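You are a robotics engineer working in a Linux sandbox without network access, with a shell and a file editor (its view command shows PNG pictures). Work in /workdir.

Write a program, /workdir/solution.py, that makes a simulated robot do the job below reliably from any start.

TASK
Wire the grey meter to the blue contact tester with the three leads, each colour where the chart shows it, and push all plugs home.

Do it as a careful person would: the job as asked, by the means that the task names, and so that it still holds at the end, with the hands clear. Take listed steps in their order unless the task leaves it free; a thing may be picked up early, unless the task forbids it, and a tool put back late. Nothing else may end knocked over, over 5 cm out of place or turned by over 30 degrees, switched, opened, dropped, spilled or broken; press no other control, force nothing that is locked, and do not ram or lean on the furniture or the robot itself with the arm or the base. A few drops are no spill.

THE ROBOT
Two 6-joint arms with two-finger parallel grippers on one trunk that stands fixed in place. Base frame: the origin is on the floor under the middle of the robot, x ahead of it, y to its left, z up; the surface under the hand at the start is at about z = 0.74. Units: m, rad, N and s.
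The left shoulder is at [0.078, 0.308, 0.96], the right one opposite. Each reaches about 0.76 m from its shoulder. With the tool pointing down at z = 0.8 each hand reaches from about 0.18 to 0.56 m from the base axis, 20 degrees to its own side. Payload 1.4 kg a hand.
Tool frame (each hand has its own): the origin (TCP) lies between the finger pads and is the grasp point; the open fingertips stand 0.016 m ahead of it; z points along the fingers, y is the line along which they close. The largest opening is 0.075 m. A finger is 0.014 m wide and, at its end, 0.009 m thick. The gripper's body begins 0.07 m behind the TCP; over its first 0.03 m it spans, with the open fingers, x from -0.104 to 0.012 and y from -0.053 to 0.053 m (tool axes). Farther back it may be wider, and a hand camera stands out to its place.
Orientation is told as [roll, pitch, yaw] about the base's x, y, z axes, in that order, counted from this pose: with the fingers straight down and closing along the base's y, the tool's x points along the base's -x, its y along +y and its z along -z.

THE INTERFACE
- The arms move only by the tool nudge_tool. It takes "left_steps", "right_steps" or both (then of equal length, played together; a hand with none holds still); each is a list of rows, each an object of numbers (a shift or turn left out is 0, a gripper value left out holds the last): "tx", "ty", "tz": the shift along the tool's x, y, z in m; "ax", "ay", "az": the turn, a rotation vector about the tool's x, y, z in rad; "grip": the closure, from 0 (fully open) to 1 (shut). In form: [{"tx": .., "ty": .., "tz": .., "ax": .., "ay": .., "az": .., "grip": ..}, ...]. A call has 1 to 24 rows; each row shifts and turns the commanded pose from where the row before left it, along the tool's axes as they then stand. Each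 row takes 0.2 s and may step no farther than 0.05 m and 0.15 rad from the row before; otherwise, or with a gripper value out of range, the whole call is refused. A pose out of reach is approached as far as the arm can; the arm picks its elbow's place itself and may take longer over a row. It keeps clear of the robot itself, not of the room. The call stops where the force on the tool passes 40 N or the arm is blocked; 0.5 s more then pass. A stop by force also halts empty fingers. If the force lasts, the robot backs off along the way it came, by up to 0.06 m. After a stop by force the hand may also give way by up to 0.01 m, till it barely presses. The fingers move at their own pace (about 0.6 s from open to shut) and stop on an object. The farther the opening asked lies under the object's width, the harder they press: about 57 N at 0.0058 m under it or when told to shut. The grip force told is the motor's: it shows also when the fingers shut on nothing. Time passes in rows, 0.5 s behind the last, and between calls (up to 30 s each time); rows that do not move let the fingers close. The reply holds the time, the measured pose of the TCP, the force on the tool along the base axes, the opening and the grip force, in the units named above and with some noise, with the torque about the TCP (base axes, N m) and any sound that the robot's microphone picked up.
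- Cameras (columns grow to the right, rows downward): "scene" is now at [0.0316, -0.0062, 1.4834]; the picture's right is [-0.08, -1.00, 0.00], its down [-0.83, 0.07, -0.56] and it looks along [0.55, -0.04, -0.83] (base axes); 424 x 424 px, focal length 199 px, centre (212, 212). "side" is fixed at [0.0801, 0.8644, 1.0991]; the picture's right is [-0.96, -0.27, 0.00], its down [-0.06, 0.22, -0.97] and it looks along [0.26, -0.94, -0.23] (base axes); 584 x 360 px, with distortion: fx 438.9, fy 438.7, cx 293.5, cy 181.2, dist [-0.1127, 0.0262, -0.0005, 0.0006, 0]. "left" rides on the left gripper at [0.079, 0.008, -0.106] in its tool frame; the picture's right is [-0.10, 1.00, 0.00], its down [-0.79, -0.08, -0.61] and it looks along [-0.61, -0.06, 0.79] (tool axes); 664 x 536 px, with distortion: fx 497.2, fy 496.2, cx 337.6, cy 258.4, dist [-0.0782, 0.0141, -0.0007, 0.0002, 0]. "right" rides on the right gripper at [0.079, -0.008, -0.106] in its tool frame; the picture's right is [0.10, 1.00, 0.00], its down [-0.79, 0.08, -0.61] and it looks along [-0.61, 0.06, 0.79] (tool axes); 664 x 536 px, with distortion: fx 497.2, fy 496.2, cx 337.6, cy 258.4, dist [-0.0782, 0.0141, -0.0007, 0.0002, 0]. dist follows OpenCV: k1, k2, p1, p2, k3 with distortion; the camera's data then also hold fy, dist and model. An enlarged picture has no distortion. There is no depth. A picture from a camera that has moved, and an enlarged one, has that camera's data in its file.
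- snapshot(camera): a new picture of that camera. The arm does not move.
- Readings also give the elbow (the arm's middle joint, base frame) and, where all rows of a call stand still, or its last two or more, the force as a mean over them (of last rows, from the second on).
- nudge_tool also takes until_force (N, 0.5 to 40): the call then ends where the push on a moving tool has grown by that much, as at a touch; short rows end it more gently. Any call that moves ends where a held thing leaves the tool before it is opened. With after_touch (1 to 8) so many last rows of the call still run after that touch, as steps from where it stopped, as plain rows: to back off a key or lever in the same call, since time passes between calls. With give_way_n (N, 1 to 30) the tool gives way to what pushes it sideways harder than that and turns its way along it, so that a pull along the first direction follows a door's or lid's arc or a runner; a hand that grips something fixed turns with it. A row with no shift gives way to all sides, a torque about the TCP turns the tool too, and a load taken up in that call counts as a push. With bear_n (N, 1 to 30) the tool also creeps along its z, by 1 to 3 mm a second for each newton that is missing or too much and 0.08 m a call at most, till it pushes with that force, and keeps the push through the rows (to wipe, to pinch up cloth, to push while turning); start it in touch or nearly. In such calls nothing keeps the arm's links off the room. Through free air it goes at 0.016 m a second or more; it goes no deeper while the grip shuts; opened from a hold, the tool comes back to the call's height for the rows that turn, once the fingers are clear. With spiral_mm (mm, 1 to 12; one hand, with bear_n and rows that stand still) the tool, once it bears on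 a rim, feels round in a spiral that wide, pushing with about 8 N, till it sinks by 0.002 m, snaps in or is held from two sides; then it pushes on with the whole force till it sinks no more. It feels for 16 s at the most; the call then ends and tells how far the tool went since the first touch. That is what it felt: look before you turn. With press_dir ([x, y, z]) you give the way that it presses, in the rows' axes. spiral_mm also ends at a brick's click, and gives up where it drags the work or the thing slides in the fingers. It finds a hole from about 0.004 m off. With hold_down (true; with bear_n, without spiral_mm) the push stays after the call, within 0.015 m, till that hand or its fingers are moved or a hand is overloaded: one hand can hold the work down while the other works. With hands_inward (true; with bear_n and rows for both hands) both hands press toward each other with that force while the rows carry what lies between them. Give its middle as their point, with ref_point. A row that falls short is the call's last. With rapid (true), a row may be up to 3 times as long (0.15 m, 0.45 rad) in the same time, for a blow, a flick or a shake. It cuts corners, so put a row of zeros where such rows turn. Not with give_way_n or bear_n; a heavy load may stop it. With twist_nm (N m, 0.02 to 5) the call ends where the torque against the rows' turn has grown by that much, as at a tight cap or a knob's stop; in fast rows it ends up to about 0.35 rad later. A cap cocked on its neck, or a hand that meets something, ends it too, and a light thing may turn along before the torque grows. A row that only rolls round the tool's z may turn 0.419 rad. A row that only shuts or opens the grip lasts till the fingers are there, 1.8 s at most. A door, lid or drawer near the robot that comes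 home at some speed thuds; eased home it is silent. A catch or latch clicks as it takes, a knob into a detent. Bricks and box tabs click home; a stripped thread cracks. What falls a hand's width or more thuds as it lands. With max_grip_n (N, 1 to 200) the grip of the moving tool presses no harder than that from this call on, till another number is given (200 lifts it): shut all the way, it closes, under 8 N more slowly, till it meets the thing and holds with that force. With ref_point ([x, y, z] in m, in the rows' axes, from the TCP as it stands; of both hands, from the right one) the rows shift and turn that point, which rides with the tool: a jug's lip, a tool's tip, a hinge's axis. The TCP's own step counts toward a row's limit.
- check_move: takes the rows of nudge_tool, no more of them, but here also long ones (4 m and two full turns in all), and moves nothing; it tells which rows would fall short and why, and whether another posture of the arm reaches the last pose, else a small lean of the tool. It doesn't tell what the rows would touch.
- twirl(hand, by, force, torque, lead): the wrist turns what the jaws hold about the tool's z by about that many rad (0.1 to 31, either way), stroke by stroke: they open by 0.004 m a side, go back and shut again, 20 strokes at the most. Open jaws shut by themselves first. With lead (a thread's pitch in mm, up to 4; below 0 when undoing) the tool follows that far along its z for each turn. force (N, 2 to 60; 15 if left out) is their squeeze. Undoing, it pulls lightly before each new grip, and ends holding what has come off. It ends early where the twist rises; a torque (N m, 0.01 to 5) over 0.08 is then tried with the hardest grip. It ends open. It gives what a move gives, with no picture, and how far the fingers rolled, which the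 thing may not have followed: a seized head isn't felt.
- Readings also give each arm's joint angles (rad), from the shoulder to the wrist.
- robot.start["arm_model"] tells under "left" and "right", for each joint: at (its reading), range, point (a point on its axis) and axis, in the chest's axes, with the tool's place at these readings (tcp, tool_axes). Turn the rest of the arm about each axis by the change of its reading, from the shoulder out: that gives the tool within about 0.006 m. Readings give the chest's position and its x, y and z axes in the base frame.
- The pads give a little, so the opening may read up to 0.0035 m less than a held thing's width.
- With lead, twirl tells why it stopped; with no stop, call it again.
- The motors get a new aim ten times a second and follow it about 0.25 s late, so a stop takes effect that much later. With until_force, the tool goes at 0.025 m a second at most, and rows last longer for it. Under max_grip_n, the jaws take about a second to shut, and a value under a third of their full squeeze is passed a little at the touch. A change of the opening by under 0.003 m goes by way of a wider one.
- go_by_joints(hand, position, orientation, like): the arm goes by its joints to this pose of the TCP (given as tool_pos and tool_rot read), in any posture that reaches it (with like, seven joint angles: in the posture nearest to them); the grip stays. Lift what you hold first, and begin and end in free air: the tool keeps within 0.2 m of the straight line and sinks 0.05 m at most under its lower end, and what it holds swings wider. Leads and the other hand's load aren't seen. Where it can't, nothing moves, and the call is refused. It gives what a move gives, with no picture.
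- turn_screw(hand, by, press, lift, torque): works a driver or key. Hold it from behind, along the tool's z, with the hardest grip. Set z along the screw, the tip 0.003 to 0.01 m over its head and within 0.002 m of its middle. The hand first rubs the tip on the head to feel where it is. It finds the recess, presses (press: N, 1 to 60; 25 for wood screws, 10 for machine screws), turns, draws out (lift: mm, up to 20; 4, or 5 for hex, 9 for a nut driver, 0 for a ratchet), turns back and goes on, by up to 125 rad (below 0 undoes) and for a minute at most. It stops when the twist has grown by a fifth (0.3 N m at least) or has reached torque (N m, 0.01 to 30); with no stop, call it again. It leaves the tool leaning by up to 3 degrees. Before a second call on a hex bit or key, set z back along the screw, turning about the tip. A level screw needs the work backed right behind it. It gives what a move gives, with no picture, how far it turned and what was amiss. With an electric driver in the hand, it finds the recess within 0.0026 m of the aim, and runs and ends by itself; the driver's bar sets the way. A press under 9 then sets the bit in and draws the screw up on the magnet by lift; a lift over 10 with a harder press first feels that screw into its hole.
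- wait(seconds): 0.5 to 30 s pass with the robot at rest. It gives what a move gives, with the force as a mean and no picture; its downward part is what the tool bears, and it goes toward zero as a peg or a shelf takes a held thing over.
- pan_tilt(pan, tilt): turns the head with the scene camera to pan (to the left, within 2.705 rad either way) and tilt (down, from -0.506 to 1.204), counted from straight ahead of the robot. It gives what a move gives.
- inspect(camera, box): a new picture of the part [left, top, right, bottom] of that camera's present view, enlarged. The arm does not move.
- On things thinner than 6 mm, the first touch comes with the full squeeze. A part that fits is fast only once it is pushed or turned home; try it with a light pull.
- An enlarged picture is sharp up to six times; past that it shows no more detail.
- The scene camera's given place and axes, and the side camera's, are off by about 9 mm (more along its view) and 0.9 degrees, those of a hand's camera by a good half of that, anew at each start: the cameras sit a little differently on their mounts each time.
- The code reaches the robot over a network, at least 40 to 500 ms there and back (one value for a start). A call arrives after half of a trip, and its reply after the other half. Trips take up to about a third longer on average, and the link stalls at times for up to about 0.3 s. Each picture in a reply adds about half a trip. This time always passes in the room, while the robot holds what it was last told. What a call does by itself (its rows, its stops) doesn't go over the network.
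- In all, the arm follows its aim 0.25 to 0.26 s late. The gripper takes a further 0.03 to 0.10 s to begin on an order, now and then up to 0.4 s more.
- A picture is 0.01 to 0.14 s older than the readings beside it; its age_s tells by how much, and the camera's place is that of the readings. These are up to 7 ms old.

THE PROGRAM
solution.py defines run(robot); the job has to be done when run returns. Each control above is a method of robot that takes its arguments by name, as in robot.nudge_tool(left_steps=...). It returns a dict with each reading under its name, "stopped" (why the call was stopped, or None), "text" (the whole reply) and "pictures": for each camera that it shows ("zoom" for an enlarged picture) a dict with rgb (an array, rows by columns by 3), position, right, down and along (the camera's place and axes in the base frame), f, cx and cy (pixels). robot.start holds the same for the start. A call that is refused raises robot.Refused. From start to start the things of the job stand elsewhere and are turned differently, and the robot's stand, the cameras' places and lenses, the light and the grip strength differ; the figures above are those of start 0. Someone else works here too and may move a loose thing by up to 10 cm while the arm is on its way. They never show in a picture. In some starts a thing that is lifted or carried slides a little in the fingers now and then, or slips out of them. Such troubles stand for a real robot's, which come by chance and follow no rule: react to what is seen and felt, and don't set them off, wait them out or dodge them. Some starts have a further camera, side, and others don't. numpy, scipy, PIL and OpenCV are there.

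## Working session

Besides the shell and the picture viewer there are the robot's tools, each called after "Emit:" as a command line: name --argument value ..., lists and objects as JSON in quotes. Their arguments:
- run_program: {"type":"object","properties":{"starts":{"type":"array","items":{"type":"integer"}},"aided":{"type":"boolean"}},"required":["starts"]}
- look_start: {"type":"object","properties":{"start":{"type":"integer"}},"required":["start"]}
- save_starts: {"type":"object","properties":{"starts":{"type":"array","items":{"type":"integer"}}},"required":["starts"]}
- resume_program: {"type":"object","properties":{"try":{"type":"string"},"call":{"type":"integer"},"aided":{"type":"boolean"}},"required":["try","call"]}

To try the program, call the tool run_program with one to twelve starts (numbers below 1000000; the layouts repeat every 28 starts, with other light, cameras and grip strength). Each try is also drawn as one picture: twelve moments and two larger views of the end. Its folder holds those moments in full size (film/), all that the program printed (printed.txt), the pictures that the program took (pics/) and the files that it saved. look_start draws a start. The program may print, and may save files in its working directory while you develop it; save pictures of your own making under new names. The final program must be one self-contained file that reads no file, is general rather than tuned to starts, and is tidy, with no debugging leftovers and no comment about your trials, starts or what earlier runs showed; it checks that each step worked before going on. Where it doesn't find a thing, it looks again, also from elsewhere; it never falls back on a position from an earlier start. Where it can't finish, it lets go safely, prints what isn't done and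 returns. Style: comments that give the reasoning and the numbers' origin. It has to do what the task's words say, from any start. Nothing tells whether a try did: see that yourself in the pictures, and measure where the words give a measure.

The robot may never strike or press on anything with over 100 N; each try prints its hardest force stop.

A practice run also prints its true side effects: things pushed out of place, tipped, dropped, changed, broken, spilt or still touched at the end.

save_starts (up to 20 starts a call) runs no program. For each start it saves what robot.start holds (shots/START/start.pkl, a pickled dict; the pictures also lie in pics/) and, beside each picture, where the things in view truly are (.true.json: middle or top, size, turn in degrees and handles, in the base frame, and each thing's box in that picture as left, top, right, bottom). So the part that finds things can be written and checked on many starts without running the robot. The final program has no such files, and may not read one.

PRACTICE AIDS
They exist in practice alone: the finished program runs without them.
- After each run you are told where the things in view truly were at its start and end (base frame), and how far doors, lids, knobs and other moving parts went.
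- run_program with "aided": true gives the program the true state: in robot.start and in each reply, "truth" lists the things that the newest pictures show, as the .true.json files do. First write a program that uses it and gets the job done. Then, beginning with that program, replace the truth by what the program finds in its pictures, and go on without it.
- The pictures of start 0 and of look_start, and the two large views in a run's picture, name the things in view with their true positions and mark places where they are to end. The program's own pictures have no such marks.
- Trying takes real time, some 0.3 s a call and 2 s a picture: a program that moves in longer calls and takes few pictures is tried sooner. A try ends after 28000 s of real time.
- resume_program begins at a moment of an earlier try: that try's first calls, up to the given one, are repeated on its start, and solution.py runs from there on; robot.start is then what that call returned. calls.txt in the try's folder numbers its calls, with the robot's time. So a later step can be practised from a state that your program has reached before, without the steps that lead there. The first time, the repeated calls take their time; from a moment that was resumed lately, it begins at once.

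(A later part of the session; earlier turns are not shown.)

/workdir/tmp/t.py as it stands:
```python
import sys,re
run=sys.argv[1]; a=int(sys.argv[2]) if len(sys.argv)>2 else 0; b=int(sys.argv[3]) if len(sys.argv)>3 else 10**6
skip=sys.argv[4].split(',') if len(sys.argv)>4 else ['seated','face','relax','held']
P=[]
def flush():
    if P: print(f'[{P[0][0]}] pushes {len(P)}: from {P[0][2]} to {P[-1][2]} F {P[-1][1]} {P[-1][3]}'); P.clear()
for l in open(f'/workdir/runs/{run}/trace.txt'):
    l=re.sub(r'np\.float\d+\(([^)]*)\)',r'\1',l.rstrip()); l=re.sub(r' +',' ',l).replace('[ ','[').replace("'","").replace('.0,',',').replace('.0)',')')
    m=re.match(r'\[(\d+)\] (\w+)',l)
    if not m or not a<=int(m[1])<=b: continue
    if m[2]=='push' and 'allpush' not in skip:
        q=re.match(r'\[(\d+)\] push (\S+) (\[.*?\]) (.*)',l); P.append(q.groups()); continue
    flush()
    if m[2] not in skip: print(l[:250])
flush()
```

```bash
cd /workdir && python tmp/t.py 019_start83 0 700 seated,face,relax,line,seek,mount,held | grep -v "see .* 0\.[0-4][0-9]$\|see .*-0\.[0-9]*$" | cut -c1-170 | head -120
```

```text
[20] loose [(black, 0.92, 274, 280, 20), (black, 0.91, 406, -108, 20), (red, 0.92, 579, -372, 10), (red, 0.91, 506, 214, 10), (yellow, 0.94, 407, -288, 10), (yellow, 0.93
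[20] JOB (black, tester, 0) left [406.1 -107.7 746.7 0. 0. 20. ] plug 0.89
[24] see black [402.6 -115.5 742.4 -3.5 -1.7 17.6] 0.79
[27] see black [396.7 -118.1 747.3 -2.4 1. 15.7] 0.75
[27] plan plug 0.89 0.00 [-34.5 0. 10.1 180. 40. 180. ] slide 0.00 0.00 0.00
[42] grip 1.17 11.80 [0.6 -0.7 2.9]
[55] pushes 7: from [-13.3 1.2 1.1] to [-4.9 1.5 0.5] F 3.50 [-6.5 2.2 1.8]
[63] pushes 6: from [-6.6 0.9 0.3] to [0.2 2.1 1.4] F 9.50 [-10.5 3.2 0.6] snap
[70] PRINT The black plug has snapped into the testers socket 1.
[76] loose [(black, 0.92, 274, 278, 20), (red, 0.92, 579, -372, 10), (red, 0.91, 506, 214, 10), (yellow, 0.94, 407, -288, 10), (yellow, 0.93, 367, 211, 10)]
[76] JOB (yellow, tester, 3) right [406.8 -288.2 746.7 0. 0. 10. ] plug 0.89
[79] see yellow [404.9 -287.9 748.3 -1.4 0.4 8.6] 0.86
[81] see yellow [405.5 -290.3 746.7 -0.4 1. 8.6] 0.79
[81] plan plug 0.89 0.00 [-34.5 0. 10.1 180. 40. 180. ] slide 0.00 0.00 0.00
[88] grip 0.66 12.00 [-0.1 0. 0.3]
[100] pushes 7: from [-13.5 0.3 1.5] to [-5.3 -0.1 0.6] F 3.50 [-8.5 -0.3 2.8]
[108] pushes 7: from [-5.6 -0.5 0.3] to [-0.1 -0.7 0.7] F 9.50 [-10.9 -0.2 -0.5] snap
[116] PRINT The yellow plug has snapped into the testers socket 4.
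[121] loose [(black, 0.91, 275, 278, 20), (red, 0.92, 579, -372, 10), (red, 0.91, 506, 214, 10), (yellow, 0.92, 367, 211, 10)]
[121] JOB (red, meter, 0) left [505.8 213.8 746.7 0. 0. 10. ] plug 1.65
[123] see red [524.9 240.2 739.4 3. -2.4 6.9] 0.85
[126] see red [518.9 229.1 746.2 4.5 -1. 7.4] 0.74
[126] plan plug 1.19 0.00 [-34.2 0. 9.6 180. 45. 180. ] slide 0.00 0.00 0.00
[136] grip 1.55 12.10 [-1.1 0.8 3. ]
[153] pushes 8: from [-13.4 0.1 2.2] to [-3. 2.2 -1.6] F 3.50 [-11.3 2.1 6.6]
[162] pushes 5: from [-4.2 0.5 -1.3] to [-0.2 0.7 0.2] F 8.00 [-11.9 1. 0.4] snap
[168] PRINT The red plug has snapped into the meters socket 1.
[173] loose [(black, 0.92, 275, 278, 20), (red, 0.92, 579, -372, 10), (yellow, 0.91, 367, 211, 10)]
[173] JOB (yellow, meter, 1) left [366.8 210.8 746.7 0. 0. 10. ] plug 2.48
[175] see yellow [370.7 217.3 740.8 5.4 -0. 7.7] 0.84
[178] see yellow [367.2 213.7 746.4 0.2 0. 7.9] 0.81
[178] plan plug 1.66 0.00 [-34.2 0. 9.6 180. 45. 180. ] slide 0.00 0.00 0.00
[187] grip -0.26 12.00 [-1.5 -0.7 2.3]
[200] pushes 11: from [-13.3 -0.3 2.3] to [-2.9 1.3 -0.4] F 3.50 [-9.2 1.2 3.8]
[212] pushes 6: from [-4.7 0.1 -0.2] to [0.8 0.5 0.6] F 8.00 [-9.5 -0.4 1. ] snap
[219] PRINT The yellow plug has snapped into the meters socket 2.
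[225] loose [(black, 0.92, 274, 278, 20), (red, 0.92, 579, -372, 10)]
[225] JOB (red, tester, 1) right [578.8 -372.2 746.7 0. 0. 10. ] plug 2.48
[228] see red [578.9 -376.4 744.5 0.7 -2.3 9.2] 0.80
[231] see red [574.5 -376.6 746.8 -2.8 0.6 7.1] 0.67
[231] see red [574.5 -376.6 746.8 -2.8 0.6 7.1] 0.66
[231] see red [575. -376.6 746.6 -2.8 0.4 7.1] 0.67
[231] see red [574.5 -376.6 746.8 -2.8 0.6 7.1] 0.67
[231] see red [574.5 -376.6 746.8 -2.8 0.6 7.1] 0.66
[231] see red [575. -376.6 746.6 -2.8 0.4 7.1] 0.67
[231] see red [574.6 -376.6 746.8 -2.8 0.6 7.1] 0.67
[231] see red [574.4 -376.6 746.8 -2.8 0.6 7.1] 0.66
[231] see red [575.1 -376.6 746.6 -2.8 0.4 7.1] 0.66
[231] see red [574.6 -376.6 746.7 -2.8 0.5 7.1] 0.67
[231] see red [574.5 -376.6 746.8 -2.8 0.6 7.1] 0.67
[231] see red [575. -376.6 746.6 -2.8 0.4 7.1] 0.67
[231] see red [575. -376.6 746.6 -2.6 0.4 7.1] 0.66
[231] see red [575. -376.6 746.6 -2.6 0.4 7.1] 0.66
[231] see red [575. -376.6 746.6 -2.6 0.4 7.1] 0.66
[231] see red [574.9 -376.6 746.6 -2.9 0.4 7.1] 0.67
[231] see red [574.9 -376.6 746.6 -2.9 0.4 7.1] 0.67
[231] see red [575. -376.6 746.6 -2.9 0.4 7.1] 0.67
[231] see red [574.9 -376.6 746.6 -2.8 0.4 7.1] 0.67
[231] see red [574.5 -376.6 746.8 -2.8 0.6 7.1] 0.67
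[231] see red [574.5 -376.6 746.8 -2.8 0.6 7.1] 0.67
[231] see red [574.5 -376.6 746.8 -2.8 0.6 7.1] 0.66
[231] see red [575. -376.6 746.6 -2.8 0.4 7.1] 0.67
[231] plan carry 7.83 -10.00 [-13.3 0. 9.6 180. 45. 180. ] slide 0.00 0.00 0.00
[241] grip 0.07 12.00 [-3.6 0.1 5.4]
[262] loose [(black, 0.92, 275, 278, 20), (red, 0.96, 392, -354, 0)]
[262] JOB (red, tester, 1) right [392. -353.7 746.7 0. 0. 0. ] plug 0.89
[266] see red [387.5 -352. 745.1 -3.3 -0.1 -1.7] 0.84
[268] see red [387.7 -351.9 746.1 0.1 0.8 -1.1] 0.73
[268] plan plug 0.89 0.00 [-34.5 0. 10.1 180. 40. 180. ] slide 0.00 0.00 0.00
[275] grip 1.11 12.30 [-1.9 0.1 4.5]
[294] pushes 8: from [-13.1 0.7 2.1] to [-4.1 -1. 0.2] F 3.50 [-8.3 -1.4 4.4]
[303] pushes 7: from [-3.9 0.2 0.6] to [0.8 -0.2 0.8] F 8.00 [-8.2 -0.4 -0.4] snap
[311] PRINT The red plug has snapped into the testers socket 2.
[316] loose [(black, 0.92, 274, 277, 20)]
[316] JOB (black, meter, 3) left [274.1 277.3 746.7 0. 0. 20. ] carry 5.98
[318] see black [283.2 307.8 733. 3.1 -3.1 21.7] 0.69
[318] see black [283. 307.7 733.5 3. -3.5 21.7] 0.74
[321] see black [278.8 307. 726.5 4.4 -2.4 21.6] 0.74
[321] plan carry 6.07 0.00 [-12.5 0. 10.1 180. -8. 180. ] slide 0.00 0.00 0.00
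[328] grip 1.54 12.00 [-0.1 0.6 4.4]
[367] loose [(black, 0.85, 393, 230, -20)]
[367] JOB (black, meter, 3) left [393.1 230.3 746.7 0. 0. -20. ] plug 1.11
[370] see black [401.3 249.1 735.3 1.1 1.5 -19.9] 0.82
[374] see black [405.9 242.4 740.5 -0.8 -1.1 -18.8] 0.51
[374] see black [407.5 241.6 739.9 3.6 0. -18.8] 0.54
[374] plan plug 0.89 0.00 [-34.2 0. 9.6 180. 45. 180. ] slide 0.00 0.00 0.00
[376] STOP stopped in row 2 (left hand): the force on the tool changed by as much as was asked; the commanded pose now lies on the rows line, as far along as the tool got
[380] grip 4.85 11.90 [-0.8 0.2 0. ]
[395] pushes 4: from [-12.5 -0.8 4. ] to [-9. 0.8 -0.3] F 3.50 [-7.2 0.3 5.9]
[400] pushes 7: from [-8.3 -0.9 -0.5] to [-5.4 1.4 0.7] F 14.00 [-18.7 2.5 4. ]
[410] PRINT Trying again: the meters face is not in sight.
[410] EXC
[441] loose [(black, 0.89, 403, 68, -10)]
[441] JOB (black, meter, 3) left [402.8 67.8 746.7 0. 0. -10. ] plug 0.89
[444] see black [412.1 72.2 734.8 -4.2 3.2 -10.5] 0.81
[447] PRINT Trying again: the hands camera does not show the black plug.
[447] EXC
[452] loose [(black, 0.89, 404, 68, -10)]
[452] JOB (black, meter, 3) left [403.8 67.8 746.7 0. 0. -10. ] plug 3.89
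[454] see black [412.8 72.6 734.3 -3.9 3.2 -10.5] 0.81
[457] PRINT Trying again: the hands camera does not show the black plug.
[457] EXC
[462] loose [(black, 0.9, 403, 68, -10)]
[462] JOB (black, meter, 3) left [402.8 67.8 746.7 0. 0. -10. ] carry 5.50
[464] see black [412.8 72.5 734.4 -4. 3.1 -10.3] 0.81
[467] PRINT Trying again: the hands camera does not show the black plug.
[467] EXC
[472] loose [(black, 0.9, 403, 68, -10)]
[472] JOB (black, meter, 3) left [402.8 67.8 746.7 0. 0. -10. ] plug 6.89
[474] see black [413.2 72.3 734.7 -4. 3. -10.5] 0.81
[477] PRINT Trying again: the hands camera does not show the black plug.
[477] EXC
[482] loose [(black, 0.9, 403, 68, -10)]
[482] JOB (black, meter, 3) left [402.8 67.8 746.7 0. 0. -10. ] carry 8.50
[484] see black [413.3 72. 735.5 -4. 3.2 -10.5] 0.82
[487] see black [407.1 68.5 744. -4. 4.4 -10.4] 0.59
[487] see black [406.1 68.8 744.3 -3.6 4.4 -10.5] 0.64
[487] see black [406.2 68.7 744.3 -3.7 4.4 -10.5] 0.63
[487] see black [407.1 68.5 744. -3.7 4.4 -10.4] 0.59
[487] see black [406.4 68.7 744.2 -3.8 4.4 -10.5] 0.61
```

```bash
cd /workdir && python tmp/t.py 019_start92 0 700 seated,face,relax,line,seek,mount,held,see,pushes | grep -v pushes | cut -c1-190 | head -120; grep -h mount runs/019*/trace.txt | grep -v "^\[0\]" | tr '\n' ';'
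```

```text
[20] loose [(black, 0.95, 333, 374, 60), (black, 0.8, 685, 164, 60), (red, 0.87, 625, 110, 40), (red, 0.86, 223, 544, 40), (yellow, 0.97, 707, 110, 50), (yellow, 0.94, 312, 417, 50)]
[20] JOB (black, meter, 3) left [332.8 374.3 746.7 0. 0. 60. ] plug 0.89
[26] plan plug 0.89 0.00 [-34.2 0. 9.6 180. 45. 180. ] slide 0.00 0.00 0.00
[36] grip -0.40 12.10 [-1.1 0.7 3.5]
[68] PRINT The black plug has snapped into the meters socket 4.
[75] loose [(black, 0.86, 684, 166, 80), (red, 0.96, 624, 109, 40), (red, 0.86, 223, 544, 40), (yellow, 0.98, 706, 110, 50), (yellow, 0.94, 312, 417, 50)]
[75] JOB (yellow, meter, 1) left [311.9 416.9 746.7 0. 0. 50. ] plug 2.37
[80] plan plug 2.29 10.00 [-34.2 0. 9.6 180. 45. 180. ] slide 0.00 0.00 0.00
[89] grip -0.28 11.90 [-1. -1.1 1.6]
[118] PRINT The yellow plug has snapped into the meters socket 2.
[126] loose [(black, 0.83, 684, 166, 80), (red, 0.96, 624, 109, 40), (red, 0.86, 223, 544, 40), (yellow, 0.98, 706, 109, 50)]
[126] JOB (red, tester, 1) left [623.7 109.1 746.7 0. 0. 40. ] plug 1.35
[131] plan plug 2.09 -10.00 [-33. 0. 9.6 180. 45. 180. ] slide 28.00 0.00 5.91
[148] grip 1.75 11.60 [-0.1 -3.3 7.1]
[149] STOP stopped in row 3 (left hand): the force on the tool changed by as much as was asked; the commanded pose now lies on the rows line, as far along as the tool got [1.8 -1.1 -0.1]
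[181] PRINT The red plug has snapped into the testers socket 2.
[188] loose [(black, 0.91, 656, 129, 80), (red, 0.86, 223, 544, 40), (yellow, 0.97, 707, 110, 50)]
[188] JOB (red, meter, 0) left [222.7 544.1 746.7 0. 0. 40. ] plug 3.41
[195] plan plug 2.86 -20.00 [-34.2 0. 9.6 180. 45. 180. ] slide 0.00 0.00 0.00
[202] grip 1.76 12.00 [-1. -0.5 1.8]
[233] PRINT The red plug has snapped into the meters socket 1.
[240] loose [(black, 0.93, 656, 128, 80), (yellow, 0.96, 707, 110, 50)]
[240] JOB (black, tester, 0) left [656.1 128. 746.7 0. 0. 80. ] carry 10.27
[247] PRINT Trying again: the hands camera does not show the black plug.
[247] EXC
[256] loose [(black, 0.94, 656, 129, 80), (yellow, 0.96, 707, 110, 50)]
[256] JOB (black, tester, 0) left [656.1 129. 746.7 0. 0. 80. ] drag 11.77
[271] drag 4.85 1.90 [612.8 27.5 755.1 -180. 45. -170. ] [513.1 36.2 765.1 -180. 45. -170. ] 4.08
[281] loose [(black, 0.87, 580, 115, 70), (yellow, 0.97, 710, 115, 50)]
[281] JOB (black, tester, 0) left [580.5 115.4 746.7 0. 0. 70. ] plug 3.05
[286] plan plug 3.11 -20.00 [-34.5 0. 10.1 180. 40. 180. ] slide 0.00 0.00 0.00
[295] grip 2.55 11.80 [2.1 -2.9 4.3]
[327] PRINT The black plug has snapped into the testers socket 1.
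[335] loose [(yellow, 0.98, 710, 114, 50)]
[335] JOB (yellow, tester, 3) left [709.9 113.9 746.7 0. 0. 50. ] drag 8.9
[341] STOP stopped in row 2 (left hand): the force on the tool changed by as much as was asked; the commanded pose now lies on the rows line, as far along as the tool got [-0.7 0.4 3. ]
[348] drag 7.98 0.80 [595.4 22.7 755.1 180. 45. 170. ] [497. 40.1 765.1 180. 45. 170. ] 0.15
[348] PRINT Trying again: the fingers do not have the yellow lead alone.
[348] EXC
[357] loose [(yellow, 0.95, 707, 110, 50)]
[357] JOB (yellow, tester, 3) left [706.9 109.9 746.7 0. 0. 50. ] drag 12.0
[364] STOP stopped in row 2 (left hand): the force on the tool changed by as much as was asked; the commanded pose now lies on the rows line, as far along as the tool got [-0.2 0.5 1.1]
[369] drag 9.08 1.70 [585.7 22.4 755.1 180. 45. 150. ] [499.1 72.4 765.1 180. 45. 150. ] 0.0
[369] PRINT Trying again: the fingers do not have the yellow lead alone.
[369] EXC
[378] loose [(yellow, 0.96, 697, 103, 60)]
[378] JOB (yellow, tester, 3) left [696.8 103.3 746.7 0. 0. 60. ] drag 15.0
[385] STOP stopped in row 2 (left hand): the force on the tool changed by as much as was asked; the commanded pose now lies on the rows line, as far along as the tool got [0.4 -1.7 0.2]
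[391] drag 9.38 0.40 [583.5 11.4 755.1 -180. 45. 150. ] [496.9 61.4 765.1 -180. 45. 150. ] 0.0011679004
[391] PRINT Trying again: the fingers do not have the yellow lead alone.
[391] EXC
[400] loose [(yellow, 0.97, 694, 98, 60)]
[400] JOB (yellow, tester, 3) left [693.8 98.3 746.7 0. 0. 60. ] drag 18.01
[407] STOP stopped in row 2 (left hand): the force on the tool changed by as much as was asked; the commanded pose now lies on the rows line, as far along as the tool got [-1.7 0.8 0.7]
[414] drag 8.98 2.00 [580. 3.8 755.1 -180. 45. 150. ] [493.4 53.8 765.1 -180. 45. 150. ] 0.03
[424] loose [(yellow, 0.93, 643, 82, 30)]
[424] JOB (yellow, tester, 3) left [643.1 82. 746.7 0. 0. 30. ] plug 1.40
[430] PRINT Trying again: the hands camera does not show the yellow plug.
[430] EXC
[438] loose [(yellow, 0.92, 643, 82, 30)]
[438] JOB (yellow, tester, 3) left [643.1 82. 746.7 0. 0. 30. ] plug 4.40
[443] PRINT Trying again: the hands camera does not show the yellow plug.
[443] EXC
[451] loose [(yellow, 0.92, 643, 82, 30)]
[451] JOB (yellow, tester, 3) left [643.1 82. 746.7 0. 0. 30. ] carry 5.94
[456] PRINT Trying again: the hands camera does not show the yellow plug.
[456] EXC
[464] loose [(yellow, 0.92, 643, 82, 30)]
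[464] JOB (yellow, tester, 3) left [643.1 82. 746.7 0. 0. 30. ] plug 7.40
[469] PRINT Trying again: the hands camera does not show the yellow plug.
[469] EXC
[477] loose [(yellow, 0.92, 643, 82, 30)]
[477] JOB (yellow, tester, 3) left [643.1 82. 746.7 0. 0. 30. ] drag 8.2
[491] drag 2.78 0.90 [577.5 33.4 755.1 180. 45. -150. ] [473.6 -26.6 765.1 180. 45. -150. ] 0.12
[491] PRINT Trying again: the fingers do not have the yellow lead alone.
[491] EXC
[500] loose [(yellow, 0.95, 645, 78, 30)]
[500] JOB (yellow, tester, 3) left [645.1 78. 746.7 0. 0. 30. ] carry 9.04
[506] plan carry 9.74 -10.00 [-24.8 0. 9.6 180. 45. 180. ] slide 0.00 0.00 0.00
[518] grip 0.43 12.00 [-1.3 0.2 4.7]
[543] loose [(yellow, 0.91, 576, 111, 60)]
[543] JOB (yellow, tester, 3) left [575.8 111.3 746.7 0. 0. 60. ] plug 2.05
[548] plan plug 2.90 -20.00 [-34.5 0. 10.1 180. 40. 180. ] slide 0.00 0.00 0.00
[564] grip 1.07 11.80 [0.4 -1.4 5.9]
[601] PRINT The yellow plug has snapped into the testers socket 4.
[608] loose []
[3] mount left [ 0.  -0.  -0.1];[4] mount right [-0.  -0.   0.1];[3] mount left [ 0.1 -0.  -0.1];[4] mount right [ 0.  -0.  -0.1];[3] mount left [-0. -0.  0.];[4] mount right [ 0. -0. -0.];[3] mount left [-0. -0.  0.];[4] mount right [ 9.4 -4.9 -6. ];[17] mount right [ 0.1 -0.  -0.2];[3] mount left [ 0. -0.  0.];[4] mount right [-0.1  0.1  0.3];[3] mount left [ 0.1 -0.1 -0. ];[4] mount right [ 0.1  0.  -0.2];[2] mount left [ 0. -0. -0.];[3] mount left [-1.9 -0.3  3.6];[4] mount right [ 0.2  0.1 -0.2];[13] mount left None;
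```

```bash
cd /workdir && grep "^\[447\] see" runs/019_start83/trace.txt | awk 'NR%3==1' | cut -c1-100; echo; grep "^\[42[0-9]\] see\|^\[430\] see" runs/019_start92/trace.txt | awk 'NR%3==1' | cut -c1-100; echo;  grep "^\[24[0-7]\] see" runs/019_start92/trace.txt | awk 'NR%3==1' | cut -c1-100; python tmp/t.py 019_start83 374 412 allpush,see | cut -c1-150
```

```text
[447] see black [398.7  66.2 739.7  -4.3  -1.8 -25.5] 0.24
[447] see black [411.7  68.2 732.8  -1.4   0.3 -10.6] 0.16
[447] see black [407.8  64.  745.5  -7.1   1.  -17.8] 0.28
[447] see black [396.5  67.  740.5  -2.3  -3.  -21.7] 0.25
[447] see black [395.7  68.2 743.2  16.2  -4.4 -16.9] 0.24
[447] see black [403.3  64.9 738.8 -10.6  -6.3 -23.8] 0.24
[447] see black [411.6  65.3 739.2   6.7   5.4 -12.5] 0.36
[447] see black [412.1  61.7 734.8  -3.7  -2.2 -17.6] 0.22

[427] see yellow [641.6  64.9 739.3  -2.1   2.6  26. ] 0.88
[430] see yellow [625.8  59.4 742.8  -4.3   2.5  28.3] 0.29
[430] see yellow [631.4  62.2 743.3  -3.    1.7  27.7] 0.26
[430] see yellow [621.8  57.2 742.8  -4.5   2.3  28.4] 0.28
[430] see yellow [618.7  55.1 746.5  14.    2.   27.9] 0.21
[430] see yellow [625.4  58.9 745.2  -7.4  -2.   27.8] 0.22
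[430] see yellow [629.3  65.3 746.9  -3.8   4.6  27. ] 0.25
[430] see yellow [647.7  61.6 737.8   3.7  -1.   26.2] 0.07

[243] see black [661.1 104.9 732.3  -5.6   2.7  81.6] 0.70
[243] see black [633.5 121.5 750.4   2.3   3.5  95.3] 0.14
[243] see black [661.7 106.4 731.9  -6.4   2.9  81.9] 0.51
[243] see black [643.   95.5 744.7  -1.3   3.4  80.5] 0.50
[243] see black [660.2 104.3 732.8  40.4   3.4  80.9] 0.69
[243] see black [660.4 104.5 732.8  -5.4   3.1  81. ] 0.70
[243] see black [661.1 104.9 732.4  -5.6   2.7  81.6] 0.70
[243] see black [661.1 104.9 732.3  -5.6   2.7  81.6] 0.70
[247] see black [657.1 105.2 732.8  -0.5  -0.3  81.2] 0.06
[247] see black [660.2 114.2 733.2  -3.5   1.1  83.7] 0.16
[247] see black [660.3  95.5 732.7  -0.1  -0.2  79.2] 0.08
[247] see black [662.1 105.7 730.8  11.9   1.1  83.8] 0.11
[247] see black [658.3 102.3 732.7 -17.5   0.5  82.2] 0.06
[247] see black [660.8 106.7 732.1   2.4  -1.4  74. ] 0.08
[247] see black [661.7 102.8 732.4  -3.7   0.5  83.6] 0.10
[374] plan plug 0.89 0.00 [-34.2 0. 9.6 180. 45. 180. ] slide 0.00 0.00 0.00
[376] STOP stopped in row 2 (left hand): the force on the tool changed by as much as was asked; the commanded pose now lies on the rows line, as far a
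[380] grip 4.85 11.90 [-0.8 0.2 0. ]
[382] held [-30.4 -0.1 10.5 47.1] slide 1.25 2.16 0.00
[386] face [-7.5 -6.3 -2. -1.3 0.5 -0.1]
[387] held [-26.5 0.4 10.1 47.8] slide 2.00 3.20 0.00
[387] line 0.00 0.00
[389] face [0.1 0.6 0.4 -0. 0. 0.1]
[389] line 0.00 0.00
[392] held [-30.3 -0.6 3.8 53.2] slide 1.25 0.73 0.00
[393] face [-0. -0.5 0.5 0. 0. -0.1]
[393] line 0.00 0.00
[395] push 2 [-12.5 -0.8 4. ] [-0.9 1.1 0.4]
[396] push 2.00 [-10. 0.6 1.5] [-4.4 2. 1.5]
[397] push 2.00 [-9.3 0.5 -0.8] [-8. 2.1 4.7]
[398] push 3.50 [-9. 0.8 -0.3] [-7.2 0.3 5.9]
[399] face [-0.3 2.4 0.6 -0.4 -0.1 0.1]
[399] seek [-8.8 -1.5 -1.4] [0, 0, 0, -2, 0, 2, 0]
[400] push 5.00 [-8.3 -0.9 -0.5] [-4.5 -1.8 1.4]
[401] push 6.50 [-7.9 -0.4 -0.9] [-9. 0.2 4.3]
[402] push 8.00 [-7.4 -0.1 -0.4] [-12.1 1.5 0.8]
[403] push 9.50 [-7. 0.2 -0.5] [-14.1 3.7 5.3]
[404] push 11.00 [-6.2 0.9 0. ] [-14.2 -0.5 4. ]
[405] push 12.50 [-5.7 1.2 0.1] [-17.6 2.6 3.4]
[406] push 14.00 [-5.4 1.4 0.7] [-18.7 2.5 4. ]
[407] relax [-9.1 -1.2 -5.9] [-3.5 1. 1.4]
[408] held [-29.8 0.5 10.4 56.8] slide 1.75 3.44 0.00
[410] PRINT Trying again: the meters face is not in sight.
[410] EXC
```

```bash
cd /workdir; ls; wc -l src/*; cat src/10_geometry.py src/20_view.py
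```

```text
__pycache__
build.sh
dev
pics
runs
shots
solution.py
src
start0
tmp
    98 src/10_geometry.py
   114 src/20_view.py
   152 src/30_boxes.py
   339 src/40_plugs.py
   109 src/45_survey.py
   285 src/50_arm.py
   154 src/55_room.py
   799 src/60_job.py
  2050 total
import collections
import contextlib
import itertools

import cv2
import numpy as np
from numpy.lib.stride_tricks import sliding_window_view
from scipy.ndimage import gaussian_filter1d, map_coordinates
from scipy.optimize import least_squares
from scipy.spatial import ConvexHull
from scipy.spatial.transform import Rotation

MM = 0.001
DEG = np.pi / 180
UP = np.array([0.0, 0.0, 1.0])
TABLE = 0.74                          # height of the work surface, from the robot's description

COLOURS = ("red", "yellow", "black")

# The boxes' make, measured in pictures. A box's frame lies in the middle of its row of sockets:
# x into the box, y to the left, z up.
PITCH = 44 * MM
SOCKET_Y = np.array([1.5, 0.5, -0.5, -1.5]) * PITCH       # left to right, as on the chart
SOCKET_Z = TABLE + 47 * MM
RING = 8.4 * MM                       # radius of the dark disc round each hole
BOX_HALF_WIDTH, BOX_DEPTH = 100 * MM, 130 * MM
BOX_TOP = {"meter": 70 * MM, "tester": 33 * MM}           # above the sockets
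PLATE = ((-0.08, 0.164), (-0.433, 0.433), (0.805, 0.856))  # the robot's own stand, base frame

# The plugs' make. A plug's frame lies on its axis at the front of its body, x along the pin.
FLAT = 6.7 * MM                       # half the width of the eight-sided body
BODY, BEVEL, TAIL, PIN = 29 * MM, 1.9 * MM, 10.1 * MM, 14.2 * MM
BEVEL_FLAT, TAIL_RADII, CABLE = 5.55 * MM, (4.35 * MM, 2.95 * MM), 2.1 * MM


# ---------------------------------------------------------------- poses (4 x 4 matrices)

def turn(vector):
    return cv2.Rodrigues(np.asarray(vector, float))[0]


def turn_of(matrix):
    return Rotation.from_matrix(matrix).as_rotvec()


def pose(rotation=np.eye(3), place=(0, 0, 0)):
    result = np.eye(4)
    result[:3, :3], result[:3, 3] = rotation, place
    return result


def shift(x=0.0, y=0.0, z=0.0):
    return pose(place=(x, y, z))


def twist(six):
    """The pose of a rotation vector followed by a shift."""
    return pose(turn(six[:3]), six[3:6])


def inverse(frame):
    return pose(frame[:3, :3].T, -frame[:3, :3].T @ frame[:3, 3])


def apply(frame, points):
    return np.asarray(points, float) @ frame[:3, :3].T + frame[:3, 3]


def level(place, heading):
    return pose(turn(UP * heading), place)


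def bearing_of(vector):
    return np.arctan2(vector[1], vector[0])


def heading_of(frame):
    return bearing_of(frame[:, 0])


def distance(a, b):
    return np.linalg.norm(a[:3, 3] - b[:3, 3])


def cuboid(*spans):
    """The corners of a box from its three (low, high) spans."""
    return np.array(list(itertools.product(*spans)), float)


def unit(vectors):
    return vectors / (np.linalg.norm(vectors, axis=-1, keepdims=True) + 1e-12)


def leaning(lean):
    """The tool's axes with the fingers pointing down and, by lean, toward +x."""
    return turn([0, -lean, 0]) @ np.diag([-1.0, 1.0, -1.0])


# ---------------------------------------------------------------- pictures

class View:
    """A picture with its lens and the best known pose of its camera."""

    def __init__(self, picture, frame=None):
        self.rgb = picture["rgb"].astype(np.float32)
        self.size = np.array(self.rgb.shape[1::-1])
        self.focal = np.array([picture["f"], picture.get("fy", picture["f"])])
        self.centre = np.array([picture["cx"], picture["cy"]]) - 0.5      # pixel middles are whole
        self.dist = np.array(picture.get("dist", np.zeros(5)), float)
        axes = np.array([picture["right"], picture["down"], picture["along"]]).T
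        told = pose(Rotation.from_matrix(axes).as_matrix(), picture["position"])
        self.frame = told if frame is None else frame

    def pixels(self, points):
        local = apply(inverse(self.frame), points)
        depth = np.maximum(local[..., 2], 1e-3)
        x, y = local[..., 0] / depth, local[..., 1] / depth
        k1, k2, p1, p2, _ = self.dist
        r2 = np.minimum(x * x + y * y, 2.0)       # the lens model does not hold far outside
        radial = 1 + k1 * r2 + k2 * r2 * r2
        bent = np.stack([x * radial + 2 * p1 * x * y + p2 * (r2 + 2 * x * x),
                         y * radial + 2 * p2 * x * y + p1 * (r2 + 2 * y * y)], -1)
        return bent * self.focal + self.centre

    def rays(self, pixels):
        """Directions through the pixels, scaled to a depth of 1."""
        flat = (np.asarray(pixels, float) - self.centre) / self.focal
        flat = cv2.undistortPoints(flat.reshape(-1, 1, 2), np.eye(3), self.dist).reshape(flat.shape)
        return np.concatenate([flat, np.ones_like(flat[..., :1])], -1) @ self.frame[:3, :3].T

    def on_plane(self, pixels, point, normal):
        rays, eye = self.rays(pixels), self.frame[:3, 3]
        return eye + rays * ((point - eye) @ normal / (rays @ normal))[..., None]

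    def inside(self, pixels, border=0):
        return np.all((pixels >= border) & (pixels <= self.size - 1 - border), -1)

    def flatten(self, points, image=None):
        """The picture resampled on a grid of points, and which of these it shows."""
        pixels = self.pixels(points).astype(np.float32)
        flat = cv2.remap(self.rgb if image is None else image, pixels[..., 0], pixels[..., 1],
                         cv2.INTER_LINEAR, borderMode=cv2.BORDER_REPLICATE)
        return flat, self.inside(pixels)

    def box_round(self, points):
        """The box [left, top, right, bottom] to enlarge so that it shows these points."""
        pixels = self.pixels(points).reshape(-1, 2)
        share = np.clip((np.ptp(pixels, axis=0) / self.size).max(), 1 / 6, 1)     # sharp up to 6x
        span = self.size * share
        corner = np.clip((pixels.min(0) + pixels.max(0) - span) / 2, 0, self.size - span)
        return [int(round(value)) for value in (*corner, *(corner + span))]


def sample(image, pixels):
    where = [pixels[..., 1], pixels[..., 0]]
    if image.ndim == 2:
        return map_coordinates(image, where, order=1, mode="nearest")
    return np.stack([sample(image[..., i], pixels) for i in range(image.shape[2])], -1)


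def grid(frame, axis_a, values_a, axis_b, values_b):
    """Points of a plane of the frame: rows run along axis_a, columns along axis_b."""
    local = np.zeros((len(values_a), len(values_b), 3))
    local[..., axis_a], local[..., axis_b] = np.meshgrid(values_a, values_b, indexing="ij")
    return apply(frame, local)


def mean_under(image, mask):
    return cv2.filter2D(image, -1, (mask / mask.sum()).astype(np.float32),
                        borderType=cv2.BORDER_REPLICATE)


def peaks(score, least, spacing, most):
    """(row, column, value) of the highest points of a score picture, best first."""
    score, found = score.astype(np.float32), []
    while len(found) < most and score.max() > least:
        row, column = np.unravel_index(score.argmax(), score.shape)
        found.append((row, column, float(score[row, column])))
        cv2.circle(score, (int(column), int(row)), int(spacing), float(least) - 1, -1)
    return found


def summit(profiles):
    """Where each profile (last axis) is highest, to a fraction of a step, and how high."""
    top = np.clip(profiles.argmax(-1), 1, profiles.shape[-1] - 2)[..., None]
    a, b, c = (np.take_along_axis(profiles, top + i, -1)[..., 0] for i in (-1, 0, 1))
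    return top[..., 0] + np.clip(0.5 * (a - c) / np.minimum(a - 2 * b + c, -1e-9), -1, 1), b


def disc(width):
    return cv2.getStructuringElement(cv2.MORPH_ELLIPSE, (width, width))


def ramp(value, low, high):
    return np.clip((value - low) / (high - low), 0, 1).astype(np.float32)


def colour_match(rgb, table, colour, faint=False):
    """0 to 1: how much each pixel has a lead's colour. Log ratios to the table in the same picture take out
    light and colour cast. Red and yellow leads reach 1.1 and more, well over brass and the tan wall. Black
    plastic may shine as light as a shadow, but is 0.25 bluer than the tan table; the blue paint is 1 bluer.
    With faint, a plug's side faces count too, which mirror the table and keep little of their own hue."""
    red, green, blue = np.moveaxis(np.log((rgb + 8) / (table + 8)), -1, 0)
    gain = 1.7 if faint else 1
    if colour == "red":
        return ramp(gain * (red - np.maximum(green, blue)), 0.25, 0.65)
    if colour == "yellow":
        return ramp(gain * (np.minimum(red, green) - blue), 0.35, 0.85)
    bluish = ramp(-blue, 0.15, 0.4) * ramp(blue - red, 0.03, 0.14) * ramp(blue - red, 0.7, 0.5)
    return np.maximum(bluish, faint * ramp(-np.maximum(red, blue), 0.35, 0.7))
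```

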